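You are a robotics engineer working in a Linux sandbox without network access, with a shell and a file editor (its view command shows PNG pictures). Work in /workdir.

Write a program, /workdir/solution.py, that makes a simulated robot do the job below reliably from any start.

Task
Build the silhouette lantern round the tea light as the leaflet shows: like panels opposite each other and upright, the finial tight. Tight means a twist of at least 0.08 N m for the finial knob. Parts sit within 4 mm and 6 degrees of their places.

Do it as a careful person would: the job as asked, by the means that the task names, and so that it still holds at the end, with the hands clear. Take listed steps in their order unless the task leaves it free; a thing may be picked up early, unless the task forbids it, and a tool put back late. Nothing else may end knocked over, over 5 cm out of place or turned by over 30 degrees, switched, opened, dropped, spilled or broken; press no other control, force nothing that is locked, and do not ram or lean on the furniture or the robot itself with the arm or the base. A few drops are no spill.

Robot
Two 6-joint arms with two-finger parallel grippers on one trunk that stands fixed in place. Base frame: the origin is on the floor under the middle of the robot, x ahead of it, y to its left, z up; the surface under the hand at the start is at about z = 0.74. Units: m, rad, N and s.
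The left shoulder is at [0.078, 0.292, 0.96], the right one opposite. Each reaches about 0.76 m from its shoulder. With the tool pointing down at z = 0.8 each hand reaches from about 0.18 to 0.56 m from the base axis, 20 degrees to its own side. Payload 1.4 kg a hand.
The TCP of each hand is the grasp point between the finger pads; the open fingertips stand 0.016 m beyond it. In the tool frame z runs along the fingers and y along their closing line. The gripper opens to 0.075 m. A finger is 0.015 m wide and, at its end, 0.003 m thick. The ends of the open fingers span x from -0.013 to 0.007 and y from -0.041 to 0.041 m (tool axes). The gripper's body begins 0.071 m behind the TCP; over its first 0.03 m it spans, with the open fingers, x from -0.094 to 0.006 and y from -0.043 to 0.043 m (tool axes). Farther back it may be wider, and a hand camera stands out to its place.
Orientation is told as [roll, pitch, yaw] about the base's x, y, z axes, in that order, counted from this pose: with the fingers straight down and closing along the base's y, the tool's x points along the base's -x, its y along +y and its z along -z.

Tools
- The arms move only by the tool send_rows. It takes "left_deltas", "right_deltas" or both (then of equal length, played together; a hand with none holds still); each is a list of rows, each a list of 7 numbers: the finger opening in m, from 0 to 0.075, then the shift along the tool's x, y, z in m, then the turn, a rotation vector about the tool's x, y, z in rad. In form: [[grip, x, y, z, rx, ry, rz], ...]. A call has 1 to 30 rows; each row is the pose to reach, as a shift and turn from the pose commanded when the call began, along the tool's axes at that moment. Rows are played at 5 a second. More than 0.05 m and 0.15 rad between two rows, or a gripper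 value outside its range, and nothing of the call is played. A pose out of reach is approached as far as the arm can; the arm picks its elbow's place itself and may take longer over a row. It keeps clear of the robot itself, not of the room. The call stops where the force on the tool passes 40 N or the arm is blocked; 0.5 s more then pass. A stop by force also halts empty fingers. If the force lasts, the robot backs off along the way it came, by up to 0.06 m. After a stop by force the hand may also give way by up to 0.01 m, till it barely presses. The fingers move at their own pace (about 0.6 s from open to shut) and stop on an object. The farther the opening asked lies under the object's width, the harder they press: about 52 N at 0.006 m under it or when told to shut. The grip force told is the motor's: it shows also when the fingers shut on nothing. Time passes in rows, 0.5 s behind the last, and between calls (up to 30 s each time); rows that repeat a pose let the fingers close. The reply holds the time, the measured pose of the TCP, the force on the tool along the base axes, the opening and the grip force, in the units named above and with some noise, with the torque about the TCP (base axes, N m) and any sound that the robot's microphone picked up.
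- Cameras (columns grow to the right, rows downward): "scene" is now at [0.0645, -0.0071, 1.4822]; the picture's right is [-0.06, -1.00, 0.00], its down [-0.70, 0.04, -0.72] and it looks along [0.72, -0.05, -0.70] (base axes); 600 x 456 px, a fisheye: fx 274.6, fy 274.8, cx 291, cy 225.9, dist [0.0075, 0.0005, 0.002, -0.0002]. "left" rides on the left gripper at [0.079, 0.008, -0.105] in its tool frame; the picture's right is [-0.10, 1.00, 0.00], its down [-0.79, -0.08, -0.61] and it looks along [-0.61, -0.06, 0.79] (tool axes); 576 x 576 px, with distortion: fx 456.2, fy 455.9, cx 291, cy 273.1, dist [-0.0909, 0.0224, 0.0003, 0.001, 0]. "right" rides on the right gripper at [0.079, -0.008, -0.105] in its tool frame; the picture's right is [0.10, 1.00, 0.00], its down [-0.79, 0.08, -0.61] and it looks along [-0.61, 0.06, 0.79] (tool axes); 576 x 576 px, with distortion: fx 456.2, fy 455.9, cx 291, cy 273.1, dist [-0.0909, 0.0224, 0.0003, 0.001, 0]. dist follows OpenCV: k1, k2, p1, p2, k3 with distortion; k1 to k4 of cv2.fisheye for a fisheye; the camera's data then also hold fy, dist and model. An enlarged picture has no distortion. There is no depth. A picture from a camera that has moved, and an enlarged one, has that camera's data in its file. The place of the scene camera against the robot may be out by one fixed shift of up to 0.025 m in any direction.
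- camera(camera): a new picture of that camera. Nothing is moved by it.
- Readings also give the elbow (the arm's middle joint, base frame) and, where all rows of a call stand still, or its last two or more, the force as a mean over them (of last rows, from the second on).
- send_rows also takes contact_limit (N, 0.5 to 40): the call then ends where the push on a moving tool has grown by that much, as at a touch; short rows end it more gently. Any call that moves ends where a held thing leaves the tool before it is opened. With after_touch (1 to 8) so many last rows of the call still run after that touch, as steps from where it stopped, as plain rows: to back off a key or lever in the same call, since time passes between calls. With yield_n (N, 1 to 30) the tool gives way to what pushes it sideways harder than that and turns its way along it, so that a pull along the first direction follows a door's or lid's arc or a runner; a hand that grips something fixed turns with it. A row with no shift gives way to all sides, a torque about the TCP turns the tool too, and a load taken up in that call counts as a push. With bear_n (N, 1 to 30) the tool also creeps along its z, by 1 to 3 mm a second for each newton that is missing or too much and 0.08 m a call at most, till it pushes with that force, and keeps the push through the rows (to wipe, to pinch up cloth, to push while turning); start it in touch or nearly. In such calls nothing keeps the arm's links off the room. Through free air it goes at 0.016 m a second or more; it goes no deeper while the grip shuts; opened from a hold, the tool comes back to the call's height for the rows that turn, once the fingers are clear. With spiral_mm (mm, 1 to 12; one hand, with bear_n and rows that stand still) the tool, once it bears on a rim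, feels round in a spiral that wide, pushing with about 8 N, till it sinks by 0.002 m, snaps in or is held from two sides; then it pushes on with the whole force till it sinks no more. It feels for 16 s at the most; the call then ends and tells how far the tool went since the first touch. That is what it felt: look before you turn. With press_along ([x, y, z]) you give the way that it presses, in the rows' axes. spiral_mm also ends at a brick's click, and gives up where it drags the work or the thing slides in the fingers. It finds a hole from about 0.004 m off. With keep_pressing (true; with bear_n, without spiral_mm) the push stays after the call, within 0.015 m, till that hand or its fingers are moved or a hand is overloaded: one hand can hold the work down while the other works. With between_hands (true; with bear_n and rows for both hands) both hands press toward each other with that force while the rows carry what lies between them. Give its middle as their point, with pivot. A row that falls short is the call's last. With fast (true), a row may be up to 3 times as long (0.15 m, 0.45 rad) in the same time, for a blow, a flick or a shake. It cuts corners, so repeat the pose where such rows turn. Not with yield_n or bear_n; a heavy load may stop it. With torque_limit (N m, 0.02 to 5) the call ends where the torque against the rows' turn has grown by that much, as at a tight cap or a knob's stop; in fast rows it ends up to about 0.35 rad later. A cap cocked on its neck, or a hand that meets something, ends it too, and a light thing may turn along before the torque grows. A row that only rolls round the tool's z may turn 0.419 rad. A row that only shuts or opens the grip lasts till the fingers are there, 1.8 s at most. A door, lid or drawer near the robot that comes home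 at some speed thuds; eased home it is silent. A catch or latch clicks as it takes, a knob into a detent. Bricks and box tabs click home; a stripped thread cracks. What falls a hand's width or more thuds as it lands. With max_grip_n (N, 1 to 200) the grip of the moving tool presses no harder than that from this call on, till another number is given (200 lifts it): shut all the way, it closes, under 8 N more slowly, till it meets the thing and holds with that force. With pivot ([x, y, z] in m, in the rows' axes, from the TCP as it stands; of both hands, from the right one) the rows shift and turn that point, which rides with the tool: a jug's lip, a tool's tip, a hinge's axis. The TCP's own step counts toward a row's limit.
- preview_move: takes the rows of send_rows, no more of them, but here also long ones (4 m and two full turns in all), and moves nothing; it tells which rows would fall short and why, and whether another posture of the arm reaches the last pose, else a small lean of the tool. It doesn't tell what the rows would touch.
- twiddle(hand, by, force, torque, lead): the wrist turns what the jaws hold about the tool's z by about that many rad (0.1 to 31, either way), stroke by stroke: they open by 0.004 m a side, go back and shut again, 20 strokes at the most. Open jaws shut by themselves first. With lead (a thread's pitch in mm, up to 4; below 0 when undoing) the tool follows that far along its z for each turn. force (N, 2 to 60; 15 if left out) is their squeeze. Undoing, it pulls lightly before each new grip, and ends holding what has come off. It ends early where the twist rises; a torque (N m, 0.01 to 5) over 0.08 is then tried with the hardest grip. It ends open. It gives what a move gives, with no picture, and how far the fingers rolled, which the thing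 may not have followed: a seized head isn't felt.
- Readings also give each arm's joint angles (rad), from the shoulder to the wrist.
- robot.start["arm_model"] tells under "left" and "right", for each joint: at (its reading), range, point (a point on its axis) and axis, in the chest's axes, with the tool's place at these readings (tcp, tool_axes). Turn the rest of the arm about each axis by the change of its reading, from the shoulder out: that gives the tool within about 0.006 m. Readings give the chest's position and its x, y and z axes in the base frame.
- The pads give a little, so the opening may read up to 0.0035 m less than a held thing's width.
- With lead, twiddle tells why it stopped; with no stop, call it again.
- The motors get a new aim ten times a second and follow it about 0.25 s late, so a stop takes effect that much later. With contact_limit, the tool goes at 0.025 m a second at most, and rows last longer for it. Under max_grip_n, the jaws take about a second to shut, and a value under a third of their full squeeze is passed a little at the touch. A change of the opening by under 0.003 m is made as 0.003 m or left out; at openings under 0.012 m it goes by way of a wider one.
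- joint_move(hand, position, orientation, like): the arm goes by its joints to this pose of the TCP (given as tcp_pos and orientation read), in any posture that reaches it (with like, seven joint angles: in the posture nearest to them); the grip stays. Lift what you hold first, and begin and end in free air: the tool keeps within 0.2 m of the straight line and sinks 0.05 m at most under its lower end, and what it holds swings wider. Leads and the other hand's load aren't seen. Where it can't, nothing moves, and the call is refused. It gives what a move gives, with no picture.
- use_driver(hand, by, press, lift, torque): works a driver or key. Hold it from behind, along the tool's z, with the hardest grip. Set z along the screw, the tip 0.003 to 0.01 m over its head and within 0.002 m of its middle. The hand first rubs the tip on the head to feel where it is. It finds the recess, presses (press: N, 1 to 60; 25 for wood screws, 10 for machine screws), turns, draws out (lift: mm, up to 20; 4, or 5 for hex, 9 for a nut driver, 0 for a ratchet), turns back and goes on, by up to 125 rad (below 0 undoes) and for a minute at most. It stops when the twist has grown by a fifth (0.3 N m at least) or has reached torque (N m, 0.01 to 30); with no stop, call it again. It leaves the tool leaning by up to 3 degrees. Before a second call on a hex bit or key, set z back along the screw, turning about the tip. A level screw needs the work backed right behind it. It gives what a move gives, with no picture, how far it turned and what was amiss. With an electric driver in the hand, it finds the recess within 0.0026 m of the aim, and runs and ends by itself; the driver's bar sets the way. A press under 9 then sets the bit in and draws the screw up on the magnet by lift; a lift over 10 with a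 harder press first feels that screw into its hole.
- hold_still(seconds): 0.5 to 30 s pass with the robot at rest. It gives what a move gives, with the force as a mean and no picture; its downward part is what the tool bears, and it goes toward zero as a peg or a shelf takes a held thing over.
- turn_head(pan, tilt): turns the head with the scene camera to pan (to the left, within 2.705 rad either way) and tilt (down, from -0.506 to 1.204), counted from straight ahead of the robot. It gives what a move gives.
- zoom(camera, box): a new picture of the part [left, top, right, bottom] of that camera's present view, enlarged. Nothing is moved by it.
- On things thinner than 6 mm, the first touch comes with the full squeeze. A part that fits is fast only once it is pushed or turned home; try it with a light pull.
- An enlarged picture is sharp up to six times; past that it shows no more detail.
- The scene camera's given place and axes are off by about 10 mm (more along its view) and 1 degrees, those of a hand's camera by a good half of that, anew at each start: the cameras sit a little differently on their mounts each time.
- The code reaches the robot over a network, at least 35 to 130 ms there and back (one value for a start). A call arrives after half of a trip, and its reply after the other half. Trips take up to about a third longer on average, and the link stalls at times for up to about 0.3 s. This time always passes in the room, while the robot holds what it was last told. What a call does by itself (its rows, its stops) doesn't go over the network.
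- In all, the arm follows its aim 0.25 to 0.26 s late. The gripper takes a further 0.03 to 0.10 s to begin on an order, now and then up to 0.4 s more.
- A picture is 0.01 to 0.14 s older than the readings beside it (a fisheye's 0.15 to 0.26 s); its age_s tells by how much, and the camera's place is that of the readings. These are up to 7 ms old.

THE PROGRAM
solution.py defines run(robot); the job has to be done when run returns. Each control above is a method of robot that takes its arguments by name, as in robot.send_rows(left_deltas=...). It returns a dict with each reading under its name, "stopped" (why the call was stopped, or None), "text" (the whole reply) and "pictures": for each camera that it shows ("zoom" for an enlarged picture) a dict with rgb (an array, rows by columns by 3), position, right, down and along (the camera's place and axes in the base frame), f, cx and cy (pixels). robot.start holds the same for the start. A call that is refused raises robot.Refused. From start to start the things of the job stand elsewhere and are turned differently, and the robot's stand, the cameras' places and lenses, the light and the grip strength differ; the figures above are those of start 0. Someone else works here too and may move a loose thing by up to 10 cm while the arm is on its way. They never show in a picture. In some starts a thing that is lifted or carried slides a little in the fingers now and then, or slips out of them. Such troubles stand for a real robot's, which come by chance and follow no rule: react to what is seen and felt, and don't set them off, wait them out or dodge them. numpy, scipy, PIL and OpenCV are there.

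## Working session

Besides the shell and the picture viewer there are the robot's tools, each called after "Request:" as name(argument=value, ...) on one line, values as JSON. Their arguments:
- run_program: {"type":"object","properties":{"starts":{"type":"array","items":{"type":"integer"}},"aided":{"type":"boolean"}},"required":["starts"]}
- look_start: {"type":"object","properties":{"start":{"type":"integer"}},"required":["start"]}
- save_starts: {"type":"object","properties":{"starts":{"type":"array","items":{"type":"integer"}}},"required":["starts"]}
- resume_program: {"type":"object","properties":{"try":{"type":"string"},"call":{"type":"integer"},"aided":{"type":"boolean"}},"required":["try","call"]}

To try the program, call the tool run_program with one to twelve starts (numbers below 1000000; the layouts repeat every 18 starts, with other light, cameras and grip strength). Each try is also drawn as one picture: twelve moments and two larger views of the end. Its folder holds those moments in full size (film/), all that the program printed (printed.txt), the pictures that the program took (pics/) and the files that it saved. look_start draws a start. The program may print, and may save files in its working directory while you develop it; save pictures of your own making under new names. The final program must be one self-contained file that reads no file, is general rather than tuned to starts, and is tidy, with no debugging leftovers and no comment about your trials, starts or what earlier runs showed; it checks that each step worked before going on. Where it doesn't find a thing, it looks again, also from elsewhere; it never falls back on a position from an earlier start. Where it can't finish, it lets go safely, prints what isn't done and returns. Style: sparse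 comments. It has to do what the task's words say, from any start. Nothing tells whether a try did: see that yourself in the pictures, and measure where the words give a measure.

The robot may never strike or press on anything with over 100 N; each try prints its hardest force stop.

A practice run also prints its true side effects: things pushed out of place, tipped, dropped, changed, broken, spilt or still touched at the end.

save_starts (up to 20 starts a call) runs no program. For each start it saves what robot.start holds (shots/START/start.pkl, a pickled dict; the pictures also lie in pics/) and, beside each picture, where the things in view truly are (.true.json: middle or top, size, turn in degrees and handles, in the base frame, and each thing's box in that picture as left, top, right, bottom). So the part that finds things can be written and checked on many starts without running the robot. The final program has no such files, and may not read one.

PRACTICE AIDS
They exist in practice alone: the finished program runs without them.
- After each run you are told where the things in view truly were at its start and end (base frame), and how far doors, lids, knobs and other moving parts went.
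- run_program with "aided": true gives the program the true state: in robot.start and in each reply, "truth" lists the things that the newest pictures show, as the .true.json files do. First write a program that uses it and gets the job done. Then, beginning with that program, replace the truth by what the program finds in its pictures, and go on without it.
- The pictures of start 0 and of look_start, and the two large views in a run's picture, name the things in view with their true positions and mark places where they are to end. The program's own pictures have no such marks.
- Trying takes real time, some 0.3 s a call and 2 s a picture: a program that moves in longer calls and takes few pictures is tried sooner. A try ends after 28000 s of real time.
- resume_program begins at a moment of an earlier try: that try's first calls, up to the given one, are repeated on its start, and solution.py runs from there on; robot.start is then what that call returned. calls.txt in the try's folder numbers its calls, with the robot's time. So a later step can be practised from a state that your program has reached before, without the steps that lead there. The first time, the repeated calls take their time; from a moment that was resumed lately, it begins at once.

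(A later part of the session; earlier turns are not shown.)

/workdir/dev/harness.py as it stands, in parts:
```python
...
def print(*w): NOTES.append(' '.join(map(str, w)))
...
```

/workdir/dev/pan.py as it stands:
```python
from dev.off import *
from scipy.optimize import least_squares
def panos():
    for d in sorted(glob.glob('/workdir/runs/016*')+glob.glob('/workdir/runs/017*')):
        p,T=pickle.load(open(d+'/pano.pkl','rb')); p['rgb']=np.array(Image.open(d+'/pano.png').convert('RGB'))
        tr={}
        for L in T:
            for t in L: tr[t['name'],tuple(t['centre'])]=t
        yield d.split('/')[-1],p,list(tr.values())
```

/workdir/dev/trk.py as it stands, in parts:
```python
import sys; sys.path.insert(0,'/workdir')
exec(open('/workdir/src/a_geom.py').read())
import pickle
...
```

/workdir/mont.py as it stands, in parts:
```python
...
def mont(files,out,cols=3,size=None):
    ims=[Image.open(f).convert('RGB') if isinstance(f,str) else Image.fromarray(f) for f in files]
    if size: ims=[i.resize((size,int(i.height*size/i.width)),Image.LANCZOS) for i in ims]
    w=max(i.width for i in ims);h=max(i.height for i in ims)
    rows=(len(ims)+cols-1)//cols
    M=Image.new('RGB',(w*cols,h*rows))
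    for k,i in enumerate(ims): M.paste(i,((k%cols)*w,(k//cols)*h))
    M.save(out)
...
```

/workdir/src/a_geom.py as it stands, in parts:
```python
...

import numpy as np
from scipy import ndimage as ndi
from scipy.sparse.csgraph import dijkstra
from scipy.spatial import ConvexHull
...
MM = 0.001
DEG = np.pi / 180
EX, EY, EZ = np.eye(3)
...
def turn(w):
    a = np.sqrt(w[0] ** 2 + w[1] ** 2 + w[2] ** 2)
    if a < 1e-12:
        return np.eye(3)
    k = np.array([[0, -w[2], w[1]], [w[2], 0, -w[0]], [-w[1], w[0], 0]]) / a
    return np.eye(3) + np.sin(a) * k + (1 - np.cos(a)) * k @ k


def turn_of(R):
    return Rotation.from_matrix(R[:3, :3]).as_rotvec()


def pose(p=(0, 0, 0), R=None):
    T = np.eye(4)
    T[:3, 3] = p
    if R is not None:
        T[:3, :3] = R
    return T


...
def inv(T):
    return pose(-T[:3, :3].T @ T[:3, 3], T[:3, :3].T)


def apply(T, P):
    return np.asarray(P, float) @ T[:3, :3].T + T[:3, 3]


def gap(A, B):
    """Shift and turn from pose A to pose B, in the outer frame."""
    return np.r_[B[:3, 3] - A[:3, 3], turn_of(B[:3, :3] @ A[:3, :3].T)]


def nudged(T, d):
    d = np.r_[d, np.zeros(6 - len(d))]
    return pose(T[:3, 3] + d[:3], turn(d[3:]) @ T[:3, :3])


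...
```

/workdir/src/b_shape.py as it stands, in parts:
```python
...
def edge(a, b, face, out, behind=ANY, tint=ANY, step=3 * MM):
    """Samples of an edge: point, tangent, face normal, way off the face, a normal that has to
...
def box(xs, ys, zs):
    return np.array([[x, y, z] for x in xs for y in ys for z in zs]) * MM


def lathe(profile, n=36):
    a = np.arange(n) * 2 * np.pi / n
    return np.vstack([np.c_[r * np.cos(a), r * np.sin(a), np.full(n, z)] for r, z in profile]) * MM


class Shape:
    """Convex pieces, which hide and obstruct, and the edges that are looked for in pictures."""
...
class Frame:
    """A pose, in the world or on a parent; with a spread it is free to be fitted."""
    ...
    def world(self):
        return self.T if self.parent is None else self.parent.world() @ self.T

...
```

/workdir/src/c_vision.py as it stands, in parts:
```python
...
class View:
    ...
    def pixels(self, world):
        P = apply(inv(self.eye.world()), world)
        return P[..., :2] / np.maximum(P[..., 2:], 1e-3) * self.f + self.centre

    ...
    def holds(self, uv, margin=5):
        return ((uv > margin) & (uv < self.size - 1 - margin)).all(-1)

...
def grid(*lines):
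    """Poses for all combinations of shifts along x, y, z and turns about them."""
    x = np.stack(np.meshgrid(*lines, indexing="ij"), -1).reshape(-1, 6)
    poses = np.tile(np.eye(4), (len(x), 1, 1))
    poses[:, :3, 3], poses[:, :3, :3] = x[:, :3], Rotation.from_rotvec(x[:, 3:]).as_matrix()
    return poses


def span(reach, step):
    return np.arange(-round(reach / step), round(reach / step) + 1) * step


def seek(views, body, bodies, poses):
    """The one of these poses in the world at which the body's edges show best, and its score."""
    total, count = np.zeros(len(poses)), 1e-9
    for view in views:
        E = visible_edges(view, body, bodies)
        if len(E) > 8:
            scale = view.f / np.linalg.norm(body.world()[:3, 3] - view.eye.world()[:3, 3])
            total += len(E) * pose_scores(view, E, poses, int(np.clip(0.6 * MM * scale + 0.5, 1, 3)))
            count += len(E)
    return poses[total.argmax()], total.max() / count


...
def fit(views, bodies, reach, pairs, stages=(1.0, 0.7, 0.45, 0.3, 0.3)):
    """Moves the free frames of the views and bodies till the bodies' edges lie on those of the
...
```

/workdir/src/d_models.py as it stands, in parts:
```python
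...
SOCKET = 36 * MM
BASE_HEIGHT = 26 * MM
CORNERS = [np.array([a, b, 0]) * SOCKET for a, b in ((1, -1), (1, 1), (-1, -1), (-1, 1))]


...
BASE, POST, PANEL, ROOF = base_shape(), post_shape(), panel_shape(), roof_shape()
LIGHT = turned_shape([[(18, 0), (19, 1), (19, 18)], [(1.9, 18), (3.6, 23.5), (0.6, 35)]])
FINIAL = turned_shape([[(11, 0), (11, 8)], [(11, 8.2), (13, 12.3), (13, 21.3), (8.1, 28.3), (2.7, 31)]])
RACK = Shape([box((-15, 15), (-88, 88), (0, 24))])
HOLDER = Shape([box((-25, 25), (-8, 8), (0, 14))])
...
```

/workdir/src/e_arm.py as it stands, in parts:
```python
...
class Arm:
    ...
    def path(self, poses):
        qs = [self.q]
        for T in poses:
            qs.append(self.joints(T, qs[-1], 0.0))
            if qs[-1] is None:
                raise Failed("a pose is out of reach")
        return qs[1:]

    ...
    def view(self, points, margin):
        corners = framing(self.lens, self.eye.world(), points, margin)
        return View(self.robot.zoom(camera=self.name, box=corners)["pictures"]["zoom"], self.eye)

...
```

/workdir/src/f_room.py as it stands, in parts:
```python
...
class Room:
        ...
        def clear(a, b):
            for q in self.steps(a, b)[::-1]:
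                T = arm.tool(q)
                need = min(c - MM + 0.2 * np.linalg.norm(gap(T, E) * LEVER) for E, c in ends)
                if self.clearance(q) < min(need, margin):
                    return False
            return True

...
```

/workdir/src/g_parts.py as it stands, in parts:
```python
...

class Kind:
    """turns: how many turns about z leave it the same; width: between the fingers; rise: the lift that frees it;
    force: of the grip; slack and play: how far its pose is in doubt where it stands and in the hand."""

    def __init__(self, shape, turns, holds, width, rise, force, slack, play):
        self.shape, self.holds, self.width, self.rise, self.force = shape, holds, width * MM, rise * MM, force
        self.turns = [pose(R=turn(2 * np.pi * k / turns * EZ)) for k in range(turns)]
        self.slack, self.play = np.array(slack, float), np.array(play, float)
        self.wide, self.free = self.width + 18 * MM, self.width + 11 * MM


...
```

View /tmp/a.png

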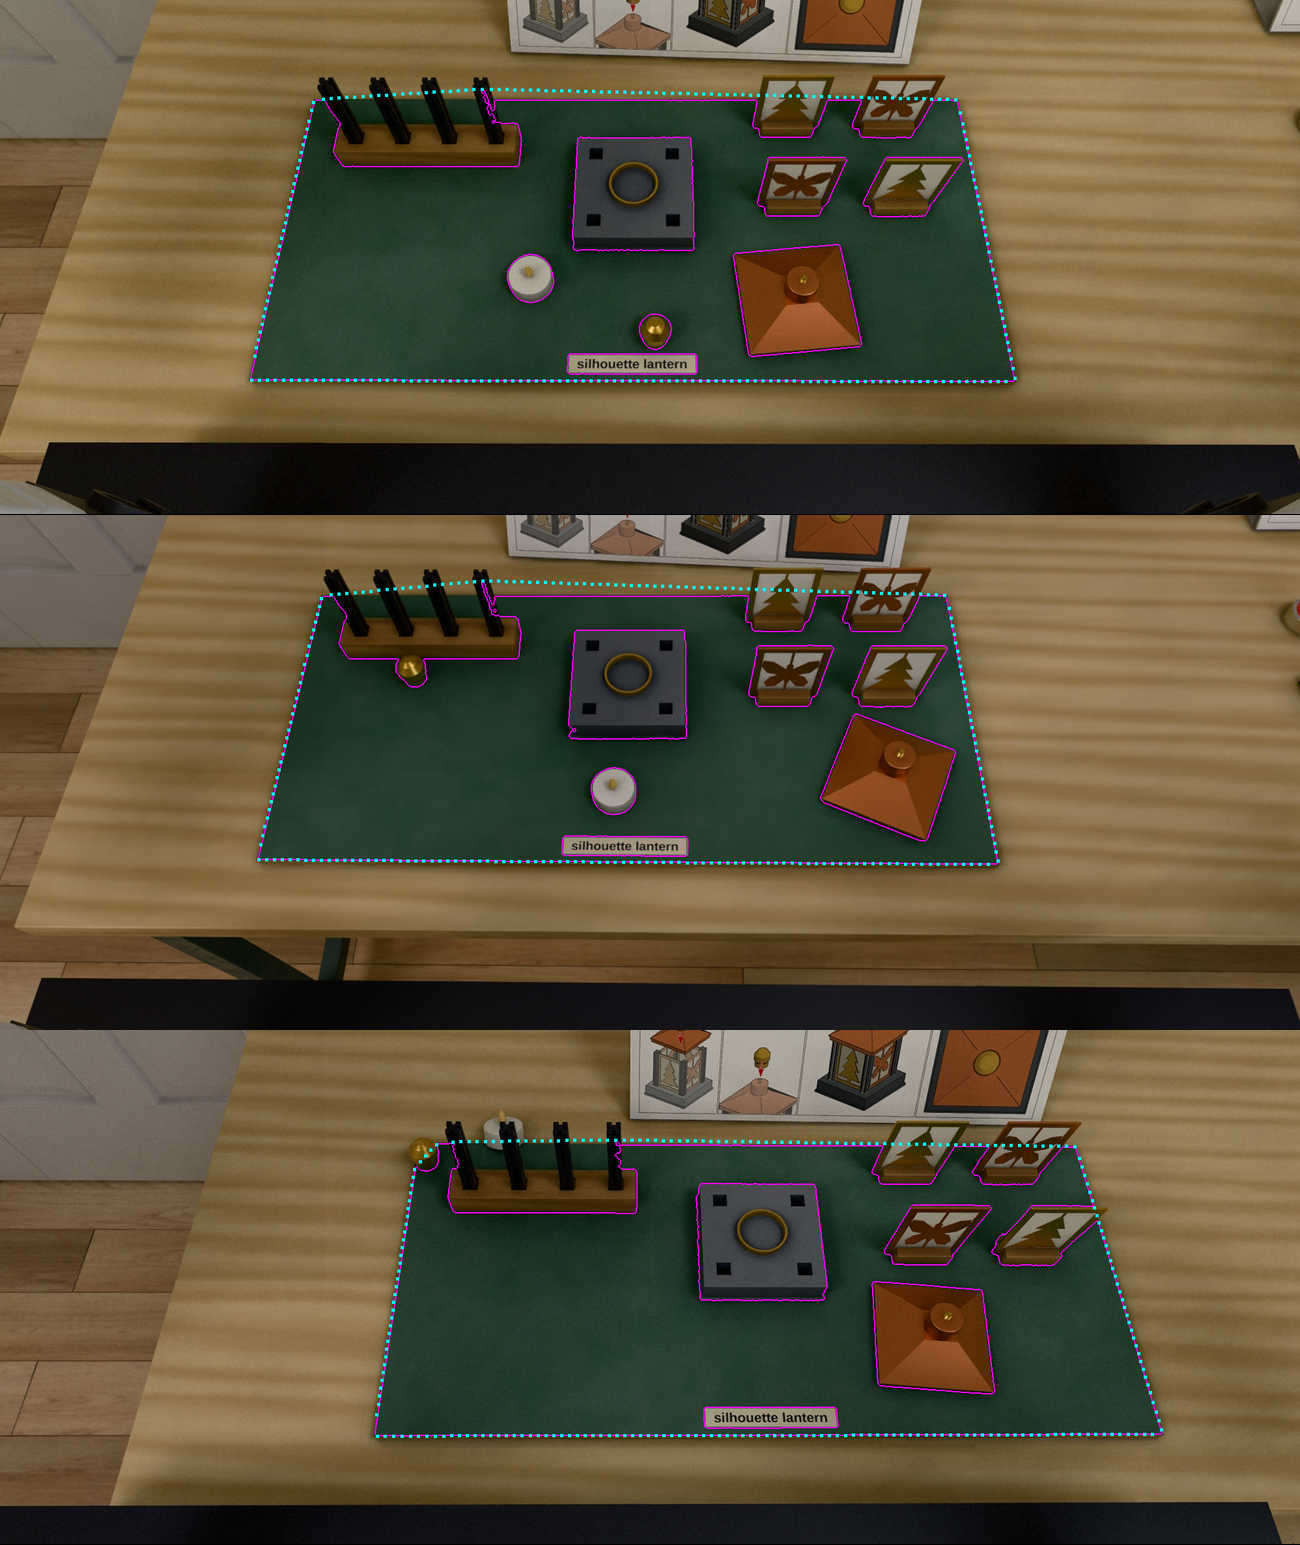

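```bash
cd /workdir && python3 - <<'EOF'
import re
s=open('src/h_survey.py').read()
head=s
new='''

def colour_masks(view):
    r, g, b = np.moveaxis(view.soft ** 2, -1, 0)
    red, blue = r / g, b / g
    green = (red < 0.86) & (g > 24)
    level = np.median(g[green]) if green.any() else 60
    plain, warm = (np.abs(red - 1.03) < 0.16) & (blue > 0.75), (red > 1.05) & (blue < 0.4)
    return {"green": green, "grey": plain & (g > 0.5 * level), "white": plain & (g > 1.3 * level),
            "black": np.maximum(r, g) < 0.4 * level, "warm": warm, "copper": red > 1.6, "brass": warm & (red < 1.6)}


def rim_of(mask):
    """Pixels on the outline of the mask's largest patch."""
    labels, count = ndi.label(ndi.binary_opening(mask, iterations=2))
    if count == 0:
        return np.zeros((0, 2))
    patch = ndi.binary_fill_holes(labels == 1 + np.bincount(labels.ravel())[1:].argmax())
    return np.argwhere(patch & ~ndi.binary_erosion(patch))[:, ::-1].astype(float)


def ground(view, uv, height):
    origin, rays = view.eye.world()[:3, 3], view.rays(uv)
    return origin + rays * (height - origin[2]) / rays[..., 2:]


def find_board(view):
    """The board's pose. The view's camera is set right so that the board lies level."""
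    rim, told = rim_of(colour_masks(view)["green"])[::8], view.eye.T
    if len(rim) < 100:
        return None
    middle = np.mean(np.percentile(ground(view, rim, BOARD_TOP), [2, 98], axis=0), 0)

    def board(x):
        return pose(middle + [x[6], x[7], 0], turn(x[8] * EZ))

    def misses(x):
        view.eye.T = nudged(told, x[:6])
        beyond = (np.abs(apply(inv(board(x)), ground(view, rim, BOARD_TOP))[:, :2]) - BOARD_HALF).max(1)
        return np.r_[beyond / MM, x[:6] / 0.015, x[8] / 0.01]

    x = np.zeros(9)
    for scale in (10, 3, 1):
        x = least_squares(misses, x, loss="cauchy", f_scale=scale, x_scale=0.01).x
    return board(x) if (np.abs(misses(x)) < 2).mean() > 0.35 else None


def find_leaflet(view, board):
    """The leaflet stands behind the board: a slab that leans back from its white front edge."""
    white = colour_masks(view)["white"]
    uv = np.argwhere(white)
    P = apply(inv(board), ground(view, uv[:, ::-1], TABLE_TOP))
    white[tuple(uv[(P[:, 0] < BOARD_HALF[0]) | (np.abs(P[:, 1]) > BOARD_HALF[1] + 0.05)].T)] = False
    rim = ground(view, rim_of(ndi.binary_closing(white, iterations=3)), TABLE_TOP)
    if len(rim) < 300:
        return Frame(board @ pose([0.19, 0, 0], turn(15 * DEG * EY)), shape=LEAFLET)
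    hull = rim[ConvexHull(rim[:, :2]).vertices]
    a, b = max(zip(hull, np.roll(hull, -1, 0)), key=lambda edge: edge[0][1] - edge[1][1])
    R = turn(np.arctan2(b[0] - a[0], a[1] - b[1]) * EZ)
    along = (rim - a) @ R[:, 1]
    return Frame(pose(a + R[:, 1] * (along.min() + along.max()) / 2, R @ turn(15 * DEG * EY)), shape=LEAFLET)


def covered(view, bodies):
    mask = Image.new("1", tuple(view.size))
    for body in bodies:
        for piece in body.shape.pieces:
            P = apply(body.world(), piece)
            uv = view.pixels(P[apply(inv(view.eye.world()), P)[:, 2] > 0.02])
            if len(uv) > 2:
                ImageDraw.Draw(mask).polygon([tuple(p) for p in uv[ConvexHull(uv, qhull_options="QJ").vertices]], 1)
    return np.array(mask)


def likely_poses(view, masks, looks, rest, board, count):
    """Where on and round the board the colours suit a thing that rests in this way."""
    xs, ys = (span(half + 0.11, 0.004) for half in BOARD_HALF)
    spots = apply(board, np.stack(np.meshgrid(xs, ys, [0], indexing="ij"), -1)[:, :, 0])
    yaws, shares = np.arange(0, rest.period + 1e-6, 4 * rest.step), []
    for yaw in yaws:
        share = 1.0
        for colour, points, enough in looks:
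            uv = view.pixels(spots[:, :, None] + apply(rest.T, points) @ turn(yaw * EZ).T)
            at = np.clip(uv.astype(int), 0, view.size - 1)
            share = share * np.minimum((masks[colour][at[..., 1], at[..., 0]] * view.holds(uv, 0)).mean(-1) / enough, 1)
        shares.append(ndi.gaussian_filter(share, 0.7))
    best, found = np.max(shares, 0), []
    while len(found) < count and best.max() > 0.35:
        i, j = np.unravel_index(best.argmax(), best.shape)
        found.append((best[i, j], pose(spots[i, j], turn(yaws[np.argmax([s[i, j] for s in shares])] * EZ))))
        best[np.linalg.norm(spots - spots[i, j], axis=-1) < 0.02] = 0
    return found


def search(view, body, rests, board, known, count=8):
    """Moves the body to where it shows best among the known bodies; says how well."""
    explained, best = covered(view, known), (0.0, body.T)
    masks = {name: np.where(explained, np.minimum(0.3, mask + 0.2), mask) for name, mask in colour_masks(view).items()}
    for rest in rests:
        for share, spot in likely_poses(view, masks, LOOKS[body.shape], rest, board, count):
            shifts, trials = grid(span(0.012, 0.002), span(0.012, 0.002), [0], [0], [0], [0]), []
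            for yaw in span(min(4 * rest.step, rest.period / 2), rest.step):
                body.T = spot @ pose(R=turn(yaw * EZ)) @ rest.T
                trials.append(seek([view], body, known, pose(spot[:3, 3]) @ shifts @ pose(-spot[:3, 3]) @ body.T, 2.5))
            body.T, body.spread = max(trials, key=lambda t: t[1])[0], rest.spread * MM
            fit([view], known + [body], 0.004, [(view, body)])
            body.spread = None
            hits, seen = body.shares.get(view, (0, 0))
            best = max(best, (share ** 0.5 * hits / (seen + 12), body.T), key=lambda t: t[0])
    body.T = best[1]
    return best[0]
'''
open('src/h_survey.py','w').write(head+new)
s=open('src/a_geom.py').read()
s=s.replace("import numpy as np\n","import numpy as np\nfrom PIL import Image, ImageDraw\n").replace("from scipy.sparse","from scipy.optimize import least_squares\nfrom scipy.sparse")
open('src/a_geom.py','w').write(s)
s=open('src/c_vision.py').read()
s=s.replace("def seek(views, body, bodies, poses):","def seek(views, body, bodies, poses, soft=0.6):").replace("int(np.clip(0.6 * MM * scale + 0.5, 1, 3))","int(np.clip(soft * MM * scale + 0.5, 1, 3))")
open('src/c_vision.py','w').write(s)
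s=open('src/d_models.py').read()
s=s.replace("BASE_HEIGHT = 26 * MM\n","BASE_HEIGHT = 26 * MM\nTABLE_TOP, BOARD_TOP, BOARD_HALF = 0.74, 0.749, np.array([0.15, 0.33])\n")
s=s.replace("TRUNK =","LEAFLET = Shape([box((0, 100), (-220, 220), (0, 275))])\nTRUNK =")
s+='''
# Colours that tell where to look for a thing: the colour, points of the thing, and the share of them that is enough.
LOOKS = {
    BASE: [("grey", box((-50, -25, 25, 50), (-50, -25, 25, 50), (0,)), 1)],
    POST: [("black", box((-2.5, 2.5), (-2.5, 2.5), range(35, 108, 10)), 1)],
    PANEL: [("warm", np.r_[box((-29.5, 29.5), (0,), range(23, 84, 12)), box(range(-20, 21, 10), (0,), (83,))], 1),
            ("white", box(range(-22, 23, 11), (0,), range(28, 78, 12)), 0.3)],
    ROOF: [("copper", box((-44, -22, 22, 44), (-44, -22, 22, 44), (9,)), 1)],
    LIGHT: [("white", lathe([(15, 4), (15, 16)], 10), 1)],
    FINIAL: [("brass", lathe([(8, 4), (10, 12), (10, 20)], 8), 0.85)],
}
'''
open('src/d_models.py','w').write(s)
s=open('src/g_parts.py').read()
s=s.replace('''class Kind:''','''class Rest:
    """A way to stand on the board: its pose there, the turn after which it looks the same, a step of that turn,
    and how far the pose is in doubt (mm, mrad)."""

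    def __init__(self, T, period, step, spread):
        self.T, self.period, self.step, self.spread = T, period * DEG, step * DEG, np.array(spread, float)


RESTS = {
    BASE: [Rest(pose(BASE_HEIGHT * EZ), 90, 2.5, [5, 5, 0.1, 0.1, 0.1, 50])],
    POST: [Rest(pose(), 90, 15, [5, 5, 0.1, 5, 5, 200])],
    PANEL: [Rest(pose(), 180, 4, [5, 5, 0.1, 60, 0.1, 60])],
    ROOF: [Rest(pose(), 90, 3, [5, 5, 0.1, 0.1, 0.1, 50])],
    LIGHT: [Rest(pose(), 0, 1, [5, 5, 0.1, 0.1, 0.1, 0.1])],
    FINIAL: [Rest(pose(), 0, 1, [5, 5, 0.1, 0.1, 0.1, 0.1])],
}


class Kind:''')
open('src/g_parts.py','w').write(s)
EOF
cat > /tmp/t2.py <<'EOF'
import sys; sys.path.insert(0,'/workdir')
from dev.pan import *
import time
sel=sys.argv[1:]; ims=[]
NAMES={'post':'corner post','panel':'panel','roof':'lantern roof','tea light':'battery tea light','finial':'finial knob'}
for name,p,tr in panos():
    if sel and name[-2:] not in sel: continue
    t0=time.time(); v=View(p); told=v.eye.T; board=find_board(v)
    posts=np.mean([t['centre'] for t in tr if t['name']=='corner post'],0); bc=posts+[-.085,-.1995,0]
    off=np.r_[board[:2,3]-bc[:2],0]
    lf=find_leaflet(v,board); known=[lf]
    print(name,'cam',gap(told,v.eye.T)*1000,'off',off[:2]*1000,'yaw',turn_of(board)[2].round(3),'leaf',gap(board,lf.T)*1000)
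    out=[]
    for n,sh in [('base',BASE),('roof',ROOF)]+[('post',POST)]*5+[('panel',PANEL)]*5+[('tea light',LIGHT),('finial',FINIAL)]*2:
        b=Frame(np.eye(4),shape=sh); t=time.time(); q=search(v,b,RESTS[sh],board,known)
        c=apply(b.T,np.vstack(sh.pieces).max(0)*[0,0,.5])-off
        e=min([c-t['centre'] for t in tr if n!='base' and NAMES[n] in t['name']] or [c-bc-[.03,0,0]],key=np.linalg.norm)
        out.append('%s %.2f'%(n[:3],q)+(' (%.0f,%.0f y%.0f)'%(*e[:2]*1000,np.arctan2(b.T[1,0],b.T[0,0])/DEG) if q>.3 else ''))
        if q>.35: known.append(b)
    print('   ',' | '.join(out),' t=%.0f'%(time.time()-t0))
    im=v.rgb.copy(); m=covered(v,known); im[m&~ndi.binary_erosion(m,iterations=1)]=(255,0,255); ims.append(im)
mont(ims,'/tmp/a.png',1,1500)
EOF
python3 /tmp/t2.py 19 25 29
```

```text
016_start19 cam [ -0.     0.   -23.67   3.5    8.58   2.67] off [  9.3  -10.31] yaw -0.001 leaf [211.6  -83.51  -9.     5.76 261.75 -41.41]
    bas 0.85 (1,-1 y-0) | roo 0.62 (-0,-2 y5) | pos 0.32 (-353,-466 y18) | pos 0.32 (-353,-466 y18) | pos 0.32 (-353,-466 y18) | pos 0.32 (-353,-466 y18) | pos 0.32 (-353,-466 y18) | pan 0.71 (0,-2 y90) | pan 0.61 (-1,-1 y90) | pan 0.60 (-0,-2 y90) | pan 0.28 | pan 0.28 | tea 0.53 (-0,-0 y-0) | fin 0.32 (200,222 y-0) | tea 0.27 | fin 0.32 (200,222 y-0)  t=17
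017_start25 cam [   0.      0.    -25.5  -121.61   36.35  -33.7 ] off [ -32.77 -114.91] yaw 0.003 leaf [ 193.83 -109.19   -9.     -5.63  261.75   37.15]
    bas 0.44 (4,41 y2) | roo 0.33 (7,29 y87) | pos 0.19 | pos 0.19 | pos 0.19 | pos 0.19 | pos 0.19 | pan 0.46 (8,33 y92) | pan 0.38 (17,19 y91) | pan 0.36 (13,29 y93) | pan 0.34 (14,18 y92) | pan 0.34 (14,18 y92) | tea 0.25 | fin 0.38 (-49,-4 y0) | tea 0.25 | fin 0.38 (-18,39 y0)  t=17
017_start29 cam [-0.   -0.    2.32  1.74  7.17 -4.12] off [10.49  5.45] yaw 0.002 leaf [211.52 -23.85  -9.   -12.64 261.59  92.49]
    bas 0.92 (-0,0 y-0) | roo 0.54 (0,-1 y4) | pos 0.30 (-356,-346 y33) | pos 0.30 (-356,-346 y33) | pos 0.30 (-356,-346 y33) | pos 0.30 (-356,-346 y33) | pos 0.30 (-356,-346 y33) | pan 0.57 (0,-0 y90) | pan 0.50 (-2,1 y90) | pan 0.32 (-3,4 y97) | pan 0.32 (-3,4 y97) | pan 0.32 (-3,4 y97) | tea 0.58 (-1,1 y-0) | fin 0.31 (-57,-55 y-0) | tea 0.27 | fin 0.31 (-57,-55 y-0)  t=15
```

View /tmp/a.png

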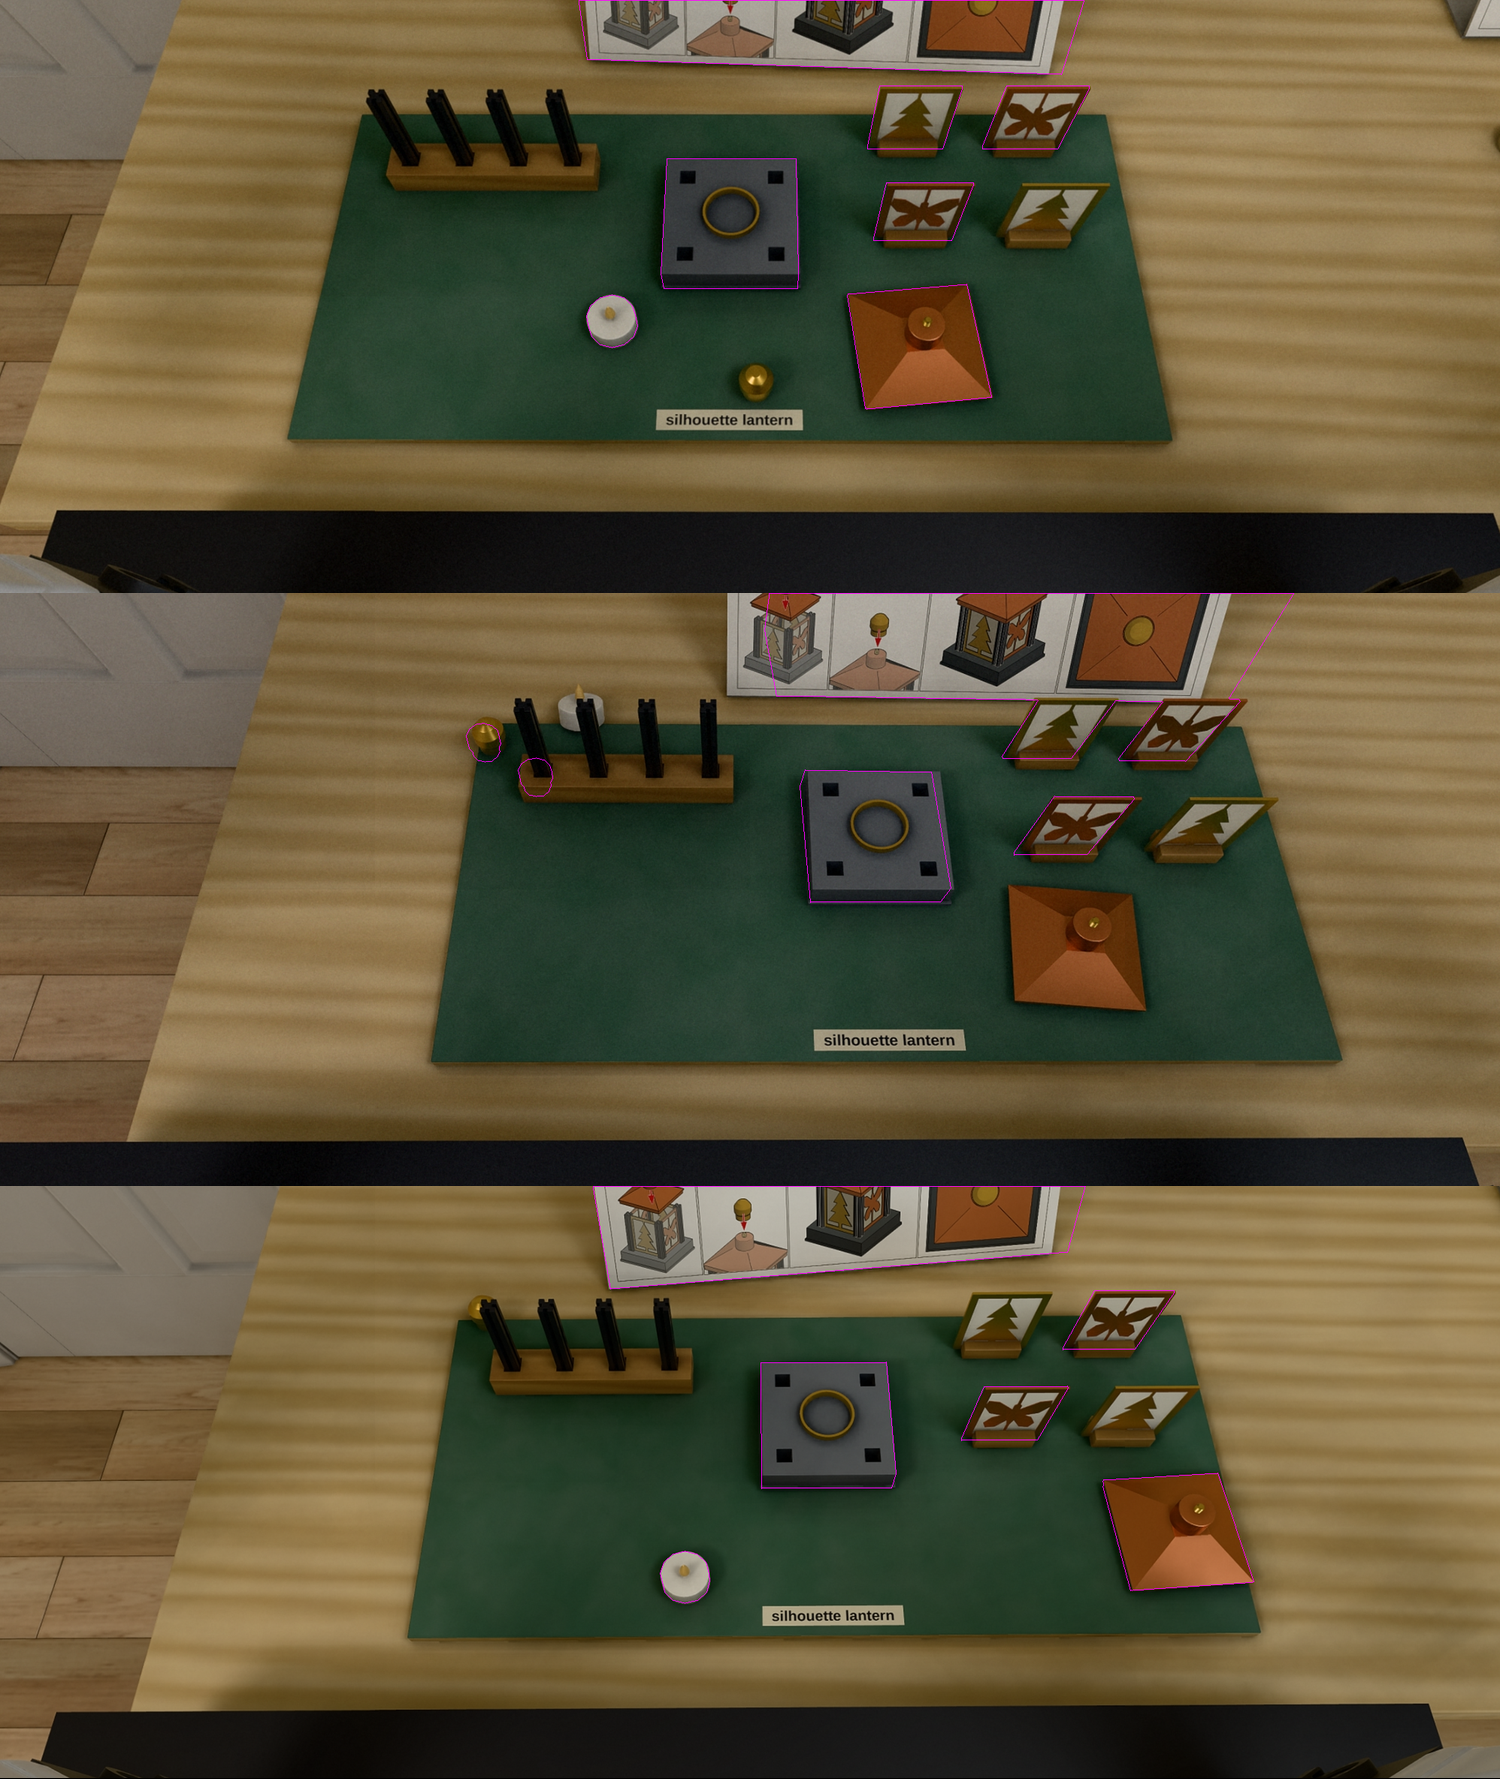

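```bash
cd /workdir && python3 - <<'EOF'
s=open('src/h_survey.py').read()
s=s.replace('''    rim, told = rim_of(colour_masks(view)["green"])[::8], view.eye.T
    if len(rim) < 100:
        return None
''','''    rim, told = rim_of(colour_masks(view)["green"])[::8], view.eye.T
    if len(rim) < 100:
        return None
    rim = rim[(np.c_[rim, np.ones(len(rim))] @ ConvexHull(rim).equations.T).max(1) > -6]
''').replace("for scale in (10, 3, 1):","for scale in (3, 1):").replace("< 2).mean() > 0.35","< 2).mean() > 0.7")
s=s.replace('''    return {"green": green, "grey": plain & (g > 0.5 * level), "white": plain & (g > 1.3 * level),
            "black": np.maximum(r, g) < 0.4 * level, "warm"''','''    black = np.maximum(r, g) < 0.4 * level
    return {"green": green, "grey": plain & (g > 0.5 * level), "white": plain & (g > 1.3 * level), "black": black,
            "lit": ~black, "warm"''')
s=s.replace('''            hits, seen = body.shares.get(view, (0, 0))
            best = max(best, (share ** 0.5 * hits / (seen + 12), body.T), key=lambda t: t[0])
''','''            hits, seen = body.shares.get(view, (0, 0))
            shown = seek([view], body, known, body.T[None], 1.2)[1]
            DBG.append((share, shown, hits / (seen + 1), seen, body.T))
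            best = max(best, (share ** 0.5 * shown * seen / (seen + 12), body.T), key=lambda t: t[0])
''')
s+="DBG=[]\n"
open('src/h_survey.py','w').write(s)
s=open('src/d_models.py').read()
s=s.replace('''range(35, 108, 10)), 1)],''','''range(35, 108, 10)), 1), ("lit", box((0,), (-16, 16), (50, 70, 90)), 0.7)],''')
open('src/d_models.py','w').write(s)
s=open('/tmp/t2.py').read()
s=s.replace("if q>.35: known.append(b)","""if q>.3: known.append(b)
        if os.environ.get('D') and os.environ['D'] in n: print('  ',n,[tuple(np.round(np.r_[d[:4],(d[4][:2,3]-board[:2,3])*1000],2).tolist()) for d in sorted(DBG,key=lambda d:-d[1]*d[0]**.5)[:3]])
        DBG.clear()""")
open('/tmp/t2.py','w').write(s)
EOF
D=fin python3 /tmp/t2.py 19 25 29 20
```

```text
016_start19 cam [ -0.    -0.   -23.58   3.83   8.85   2.73] off [  9.13 -10.  ] yaw -0.001 leaf [211.51 -83.5   -9.     5.79 261.75 -41.59]
   finial [(0.93, 0.36, 0.33, 182.0, 84.19, 127.18), (1.0, 0.3, 0.31, 166.0, 91.75, 186.52), (0.93, 0.31, 0.33, 180.0, 91.22, 201.97)]
   finial [(0.89, 0.69, 0.79, 152.0, -109.51, -21.01), (1.0, 0.3, 0.31, 166.0, 91.75, 186.52), (0.93, 0.31, 0.33, 180.0, 91.22, 201.97)]
    bas 0.77 (1,-1 y-0) | roo 0.64 (-0,-2 y5) | pos 0.50 (1,1 y1) | pos 0.47 (16,11 y-5) | pos 0.47 (16,5 y-1) | pos 0.47 (16,7 y-2) | pos 0.16 | pan 0.59 (-0,-2 y90) | pan 0.56 (-0,-2 y90) | pan 0.55 (-2,-1 y90) | pan 0.41 (-2,2 y98) | pan 0.14 | tea 0.59 (-0,-1 y-0) | fin 0.32 (193,147 y-0) | tea 0.24 | fin 0.61 (-1,-1 y0)  t=19
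016_start20 cam [ -0.    -0.   -21.74  17.95  -6.5    9.12] off [2.91 7.35] yaw -0.003 leaf [199.61 -77.97  -9.     8.81 261.69 -60.4 ]
   finial [(0.96, 0.34, 0.32, 182.0, 68.46, 123.89), (1.0, 0.33, 0.27, 181.0, 92.33, 249.91), (0.96, 0.33, 0.29, 181.0, 92.34, 249.91)]
   finial [(1.0, 0.33, 0.27, 181.0, 92.33, 249.91), (0.96, 0.33, 0.29, 181.0, 92.34, 249.91), (1.0, 0.3, 0.35, 169.0, 91.94, 187.4)]
    bas 0.77 (0,-0 y-0) | roo 0.63 (-1,-1 y66) | pos 0.49 (14,9 y-3) | pos 0.48 (14,5 y-52) | pos 0.48 (18,8 y-2) | pos 0.47 (18,10 y-5) | pos 0.28 | pan 0.58 (0,-1 y90) | pan 0.54 (-2,-1 y90) | pan 0.52 (-0,-1 y90) | pan 0.25 | pan 0.25 | tea 0.58 (-1,0 y-0) | fin 0.31 (23,-90 y0) | tea 0.29 | fin 0.31 (47,36 y0)  t=20
017_start25 cam [  0.    -0.   -41.14 -12.8   -6.88  -4.46] off [-6.17  9.58] yaw 0.002 leaf [ 186.31 -119.8    -9.      1.49  261.8   -15.02]
   finial [(0.95, 0.54, 0.76, 180.0, 127.81, 319.78), (0.96, 0.36, 0.27, 182.0, 116.6, -169.04), (0.86, 0.37, 0.43, 182.0, 112.99, -138.42)]
   finial [(0.77, 0.37, 0.41, 182.0, 113.0, -138.41), (0.96, 0.31, 0.28, 182.0, 74.76, 277.54), (0.77, 0.29, 0.27, 174.0, 89.89, 198.75)]
    bas 0.80 (0,-0 y0) | roo 0.68 (0,-1 y85) | pos 0.53 (15,5 y-3) | pos 0.52 (15,1 y-2) | pos 0.48 (-0,1 y-0) | pos 0.46 (8,5 y0) | pos 0.10 | pan 0.52 (0,-0 y90) | pan 0.49 (-1,0 y90) | pan 0.42 (-1,3 y96) | pan 0.28 | pan 0.28 | tea 0.39 (-3,0 y-0) | fin 0.50 (1,2 y0) | tea 0.30 (-30,-416 y0) | fin 0.30 (-14,-456 y0)  t=19
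017_start29 cam [ 0.   -0.    2.02  1.64  6.88 -4.19] off [10.62  5.28] yaw 0.002 leaf [211.49 -23.8   -9.   -12.64 261.59  92.48]
   finial [(0.95, 0.36, 0.33, 176.0, 83.3, 127.87), (0.97, 0.3, 0.32, 153.0, 87.89, 184.49), (0.95, 0.28, 0.29, 181.0, 74.08, 276.5)]
   finial [(0.97, 0.3, 0.32, 153.0, 87.89, 184.49), (0.95, 0.28, 0.29, 181.0, 74.08, 276.5), (0.88, 0.25, 0.27, 178.0, 77.9, 156.87)]
    bas 0.80 (-0,1 y-0) | roo 0.62 (0,-1 y4) | pos 0.55 (13,4 y-2) | pos 0.46 (10,6 y-0) | pos 0.46 (9,4 y30) | pos 0.44 (7,6 y45) | pos 0.09 | pan 0.56 (0,-0 y90) | pan 0.51 (-2,1 y90) | pan 0.44 (-3,4 y97) | pan 0.30 (-1,-0 y110) | pan 0.00 | tea 0.59 (-1,1 y-0) | fin 0.33 (-65,-174 y-0) | tea 0.22 | fin 0.28  t=17
```

```bash
cd /workdir && python3 - <<'EOF'
s=open('src/d_models.py').read()
s=s.replace('''    POST: [("black", box((-2.5, 2.5), (-2.5, 2.5), range(35, 108, 10)), 1), ("lit", box((0,), (-16, 16), (50, 70, 90)), 0.7)],
''','''    POST: [("black", box((-2.5, 2.5), (-2.5, 2.5), range(45, 108, 10)), 1),
           ("lit", box((0,), (-16, 16), (50, 70, 90)), 0.7), ("lit", box((9,), (-3, 3), (116,)), 1)],
''')
open('src/d_models.py','w').write(s)
s=open('src/g_parts.py').read()
s=s.replace('''    def __init__(self, T, period, step, spread):
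        self.T, self.period, self.step, self.spread = T, period * DEG, step * DEG, np.array(spread, float)
''','''    def __init__(self, T, period, step, spread, stand=None):
        self.T, self.period, self.step, self.spread = T, period * DEG, step * DEG, np.array(spread, float)
        self.stand = stand
''').replace("[5, 5, 0.1, 5, 5, 200])]","[3, 3, 0.1, 5, 5, 200], Shape([box((-15, 15), (-15, 15), (0, 24))]))]")
s=s.replace("Rest(pose(), 180, 4, [5, 5, 0.1, 60, 0.1, 60])","Rest(pose(R=turn(3 * DEG * EX)), 360, 4, [3, 3, 0.1, 30, 0.1, 60], HOLDER)")
open('src/g_parts.py','w').write(s)
s=open('src/h_survey.py').read()
s=s.replace('''    for rest in rests:
''','''    for rest in rests:
        bodies = known + [Frame(np.eye(4), parent=body, shape=rest.stand)] * (rest.stand is not None) + [body]
''').replace("seek([view], body, known, pose(spot[:3, 3]) @ shifts @ pose(-spot[:3, 3]) @ body.T, 2.5)","seek([view], body, bodies, pose(spot[:3, 3]) @ shifts @ pose(-spot[:3, 3]) @ body.T, 1.2)")
s=s.replace("fit([view], known + [body], 0.004","fit([view], bodies, 0.002").replace("shown = seek([view], body, known,","shown = seek([view], body, bodies,")
s=s.replace("grid(span(0.012, 0.002), span(0.012, 0.002)","grid(span(0.009, 0.0015), span(0.009, 0.0015)")
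open('src/h_survey.py','w').write(s)
s=open('/tmp/t2.py').read()
s=s.replace("        DBG.clear()","""        DBG.clear()
        if n=='panel' and q>.3: known.append(Frame(b.T,shape=HOLDER))
        if n=='post' and q>.3 and sum(k.shape is POST for k in known)==4: known.append(Frame(pose(np.mean([k.T[:3,3] for k in known if k.shape is POST],0)),shape=RACK))""")
open('/tmp/t2.py','w').write(s)
EOF
(python3 /tmp/t2.py 18 21 22 23 28 30 > /tmp/o1 &  python3 /tmp/t2.py 19 25 29 20 31 32; wait; cat /tmp/o1) | grep -v cam
```

```text
    bas 0.77 (1,-1 y-0) | roo 0.64 (-0,-2 y5) | pos 0.60 (1,1 y2) | pos 0.60 (1,1 y91) | pos 0.60 (1,1 y0) | pos 0.58 (1,1 y1) | pos 0.23 | pan 0.61 (1,-2 y-90) | pan 0.59 (1,-2 y-90) | pan 0.58 (1,-2 y90) | pan 0.27 | pan 0.27 | tea 0.59 (-0,-1 y-0) | fin 0.61 (-1,-1 y0) | tea 0.26 | fin 0.35 (133,-219 y0)  t=25
    bas 0.77 (0,-0 y-0) | roo 0.63 (-1,-1 y66) | pos 0.61 (1,2 y1) | pos 0.59 (1,1 y2) | pos 0.59 (1,1 y2) | pos 0.58 (1,1 y1) | pos 0.31 (-339,16 y11) | pan 0.59 (0,-1 y-90) | pan 0.55 (0,-2 y-90) | pan 0.39 (-2,-4 y-74) | pan 0.46 (0,-1 y-90) | pan 0.31 (-32,37 y-24) | tea 0.58 (-1,0 y-0) | fin 0.51 (1,1 y-0) | tea 0.24 | fin 0.34 (-26,-480 y-0)  t=26
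    bas 0.80 (0,-0 y0) | roo 0.68 (0,-1 y85) | pos 0.60 (1,1 y-0) | pos 0.60 (0,2 y2) | pos 0.59 (1,1 y-0) | pos 0.58 (0,1 y1) | pos 0.12 | pan 0.57 (1,-1 y-90) | pan 0.57 (1,-1 y-90) | pan 0.55 (1,-2 y-90) | pan 0.36 (2,-3 y-73) | pan 0.47 (1,-1 y-90) | tea 0.38 (-9,-1 y-0) | fin 0.50 (1,2 y0) | tea 0.28 | fin 0.25  t=24
    bas 0.80 (-0,1 y-0) | roo 0.62 (0,-1 y4) | pos 0.59 (-0,2 y0) | pos 0.59 (-1,2 y2) | pos 0.58 (-1,2 y91) | pos 0.58 (-1,2 y2) | pos 0.12 | pan 0.62 (1,-1 y-90) | pan 0.56 (0,-0 y-90) | pan 0.56 (0,-1 y-90) | pan 0.33 (2,-1 y-73) | pan 0.00 | tea 0.59 (-1,1 y-0) | fin 0.32 (1,-452 y-0) | tea 0.22 | fin 0.30 (1,-452 y-0)  t=24
    bas 0.80 (0,-1 y0) | roo 0.68 (-0,-1 y0) | pos 0.60 (0,1 y90) | pos 0.60 (0,1 y3) | pos 0.45 (-4,-1 y93) | pos 0.45 (-3,-0 y91) | pos 0.14 | pan 0.62 (1,-2 y-90) | pan 0.60 (0,-1 y-90) | pan 0.54 (1,-1 y-90) | pan 0.53 (0,-2 y91) | pan 0.00 | tea 0.60 (-1,-1 y-0) | fin 0.48 (-7,1 y0) | tea 0.30 (279,-252 y-0) | fin 0.34 (-0,1 y0)  t=24
    bas 0.80 (0,-0 y-0) | roo 0.65 (-1,-1 y-0) | pos 0.60 (2,1 y89) | pos 0.59 (1,1 y1) | pos 0.59 (1,1 y0) | pos 0.58 (2,1 y-1) | pos 0.13 | pan 0.62 (1,-2 y-90) | pan 0.61 (1,-2 y90) | pan 0.59 (-0,-1 y-90) | pan 0.57 (-0,-2 y-90) | pan 0.00 | tea 0.60 (0,1 y-0) | fin 0.54 (1,1 y-0) | tea 0.26 | fin 0.32 (1,1 y-0)  t=23
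    bas 0.79 (0,0 y0) | roo 0.65 (1,0 y60) | pos 0.59 (0,2 y91) | pos 0.59 (-0,2 y-0) | pos 0.59 (-0,2 y-1) | pos 0.58 (-1,1 y90) | pos 0.13 | pan 0.59 (1,1 y-90) | pan 0.59 (2,1 y-90) | pan 0.34 (5,-1 y-69) | pan 0.25 | pan 0.25 | tea 0.60 (-1,2 y-0) | fin 0.56 (-1,1 y-0) | tea 0.24 | fin 0.37 (114,-400 y0)  t=25
    bas 0.76 (0,-0 y0) | roo 0.61 (1,0 y1) | pos 0.61 (-0,1 y89) | pos 0.60 (-0,1 y89) | pos 0.60 (-0,1 y90) | pos 0.58 (-0,1 y-0) | pos 0.18 | pan 0.62 (2,1 y-90) | pan 0.59 (1,0 y-90) | pan 0.31 (-1,-3 y111) | pan 0.28 | pan 0.28 | tea 0.60 (-1,2 y-0) | fin 0.57 (-0,1 y-0) | tea 0.31 (189,-523 y0) | fin 0.37 (101,-244 y0)  t=26
    bas 0.78 (0,-0 y-0) | roo 0.66 (-0,0 y-0) | pos 0.61 (1,1 y-0) | pos 0.60 (0,0 y-0) | pos 0.60 (1,1 y2) | pos 0.58 (1,1 y1) | pos 0.12 | pan 0.62 (0,-1 y-90) | pan 0.56 (-0,-0 y-90) | pan 0.53 (-0,-0 y-90) | pan 0.33 (1,-2 y-73) | pan 0.00 | tea 0.58 (1,1 y0) | fin 0.54 (0,2 y-0) | tea 0.29 | fin 0.34 (202,-415 y0)  t=24
    bas 0.76 (1,-2 y-0) | roo 0.62 (-0,-2 y17) | pos 0.62 (1,-1 y90) | pos 0.61 (2,1 y90) | pos 0.61 (1,-0 y-0) | pos 0.59 (2,0 y90) | pos 0.12 | pan 0.58 (1,-2 y-90) | pan 0.57 (1,-3 y-90) | pan 0.56 (0,-2 y-90) | pan 0.28 | pan 0.28 | tea 0.60 (1,1 y-0) | fin 0.57 (0,-0 y0) | tea 0.38 (161,-362 y-0) | fin 0.27  t=24
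    bas 0.81 (0,-0 y-0) | roo 0.66 (-0,-0 y5) | pos 0.59 (1,1 y0) | pos 0.59 (1,2 y1) | pos 0.59 (1,2 y91) | pos 0.58 (1,1 y0) | pos 0.36 (-93,-71 y91) | pan 0.62 (1,-0 y-90) | pan 0.60 (1,-1 y-90) | pan 0.60 (0,-0 y-90) | pan 0.58 (0,-1 y-90) | pan 0.00 | tea 0.60 (-1,2 y-0) | fin 0.53 (2,3 y-0) | tea 0.22 | fin 0.23  t=23
    bas 0.79 (-0,0 y-0) | roo 0.68 (-0,0 y74) | pos 0.60 (-0,2 y92) | pos 0.59 (0,2 y1) | pos 0.59 (0,2 y91) | pos 0.58 (0,2 y90) | pos 0.00 | pan 0.61 (1,-1 y-90) | pan 0.58 (-0,-0 y-90) | pan 0.55 (0,-1 y90) | pan 0.38 (2,-2 y-71) | pan 0.52 (1,-1 y-90) | tea 0.60 (-1,1 y-0) | fin 0.52 (1,1 y0) | tea 0.22 | fin 0.23  t=23
```

```bash
cd /workdir && cat > /tmp/t3.py <<'EOF'
import sys; sys.path.insert(0,'/workdir')
from dev.pan import *
ims=[]
for name,p,tr in panos():
    if name[-2:] not in ('18','21','23','30'): continue
    v=View(p); board=find_board(v); M=colour_masks(v)
    c=v.pixels(apply(board,[.07,-.22,.03])).astype(int)
    im=np.stack([M['warm'],M['white'],M['green']],-1).astype(np.uint8)*200
    ims+=[a[max(c[1]-150,0):c[1]+150,c[0]-200:c[0]+200] for a in (v.rgb,im)]
    if name[-2:]=='30':
        f=[t for t in tr if 'finial' in t['name']][0]; print(f); c=v.pixels(np.array(f['centre'])).astype(int); ims.append(v.rgb[max(c[1]-150,0):c[1]+150,c[0]-200:c[0]+200])
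mont(ims,'/tmp/a.png',4)
EOF
python3 /tmp/t3.py
```

```text
{'name': 'finial knob', 'centre': [0.48, 0.051, 0.764], 'size': [0.026, 0.026, 0.031], 'yaw': -51.0, 'tilt': 0, 'foot_top_z': [0.749, 0.78]}
```

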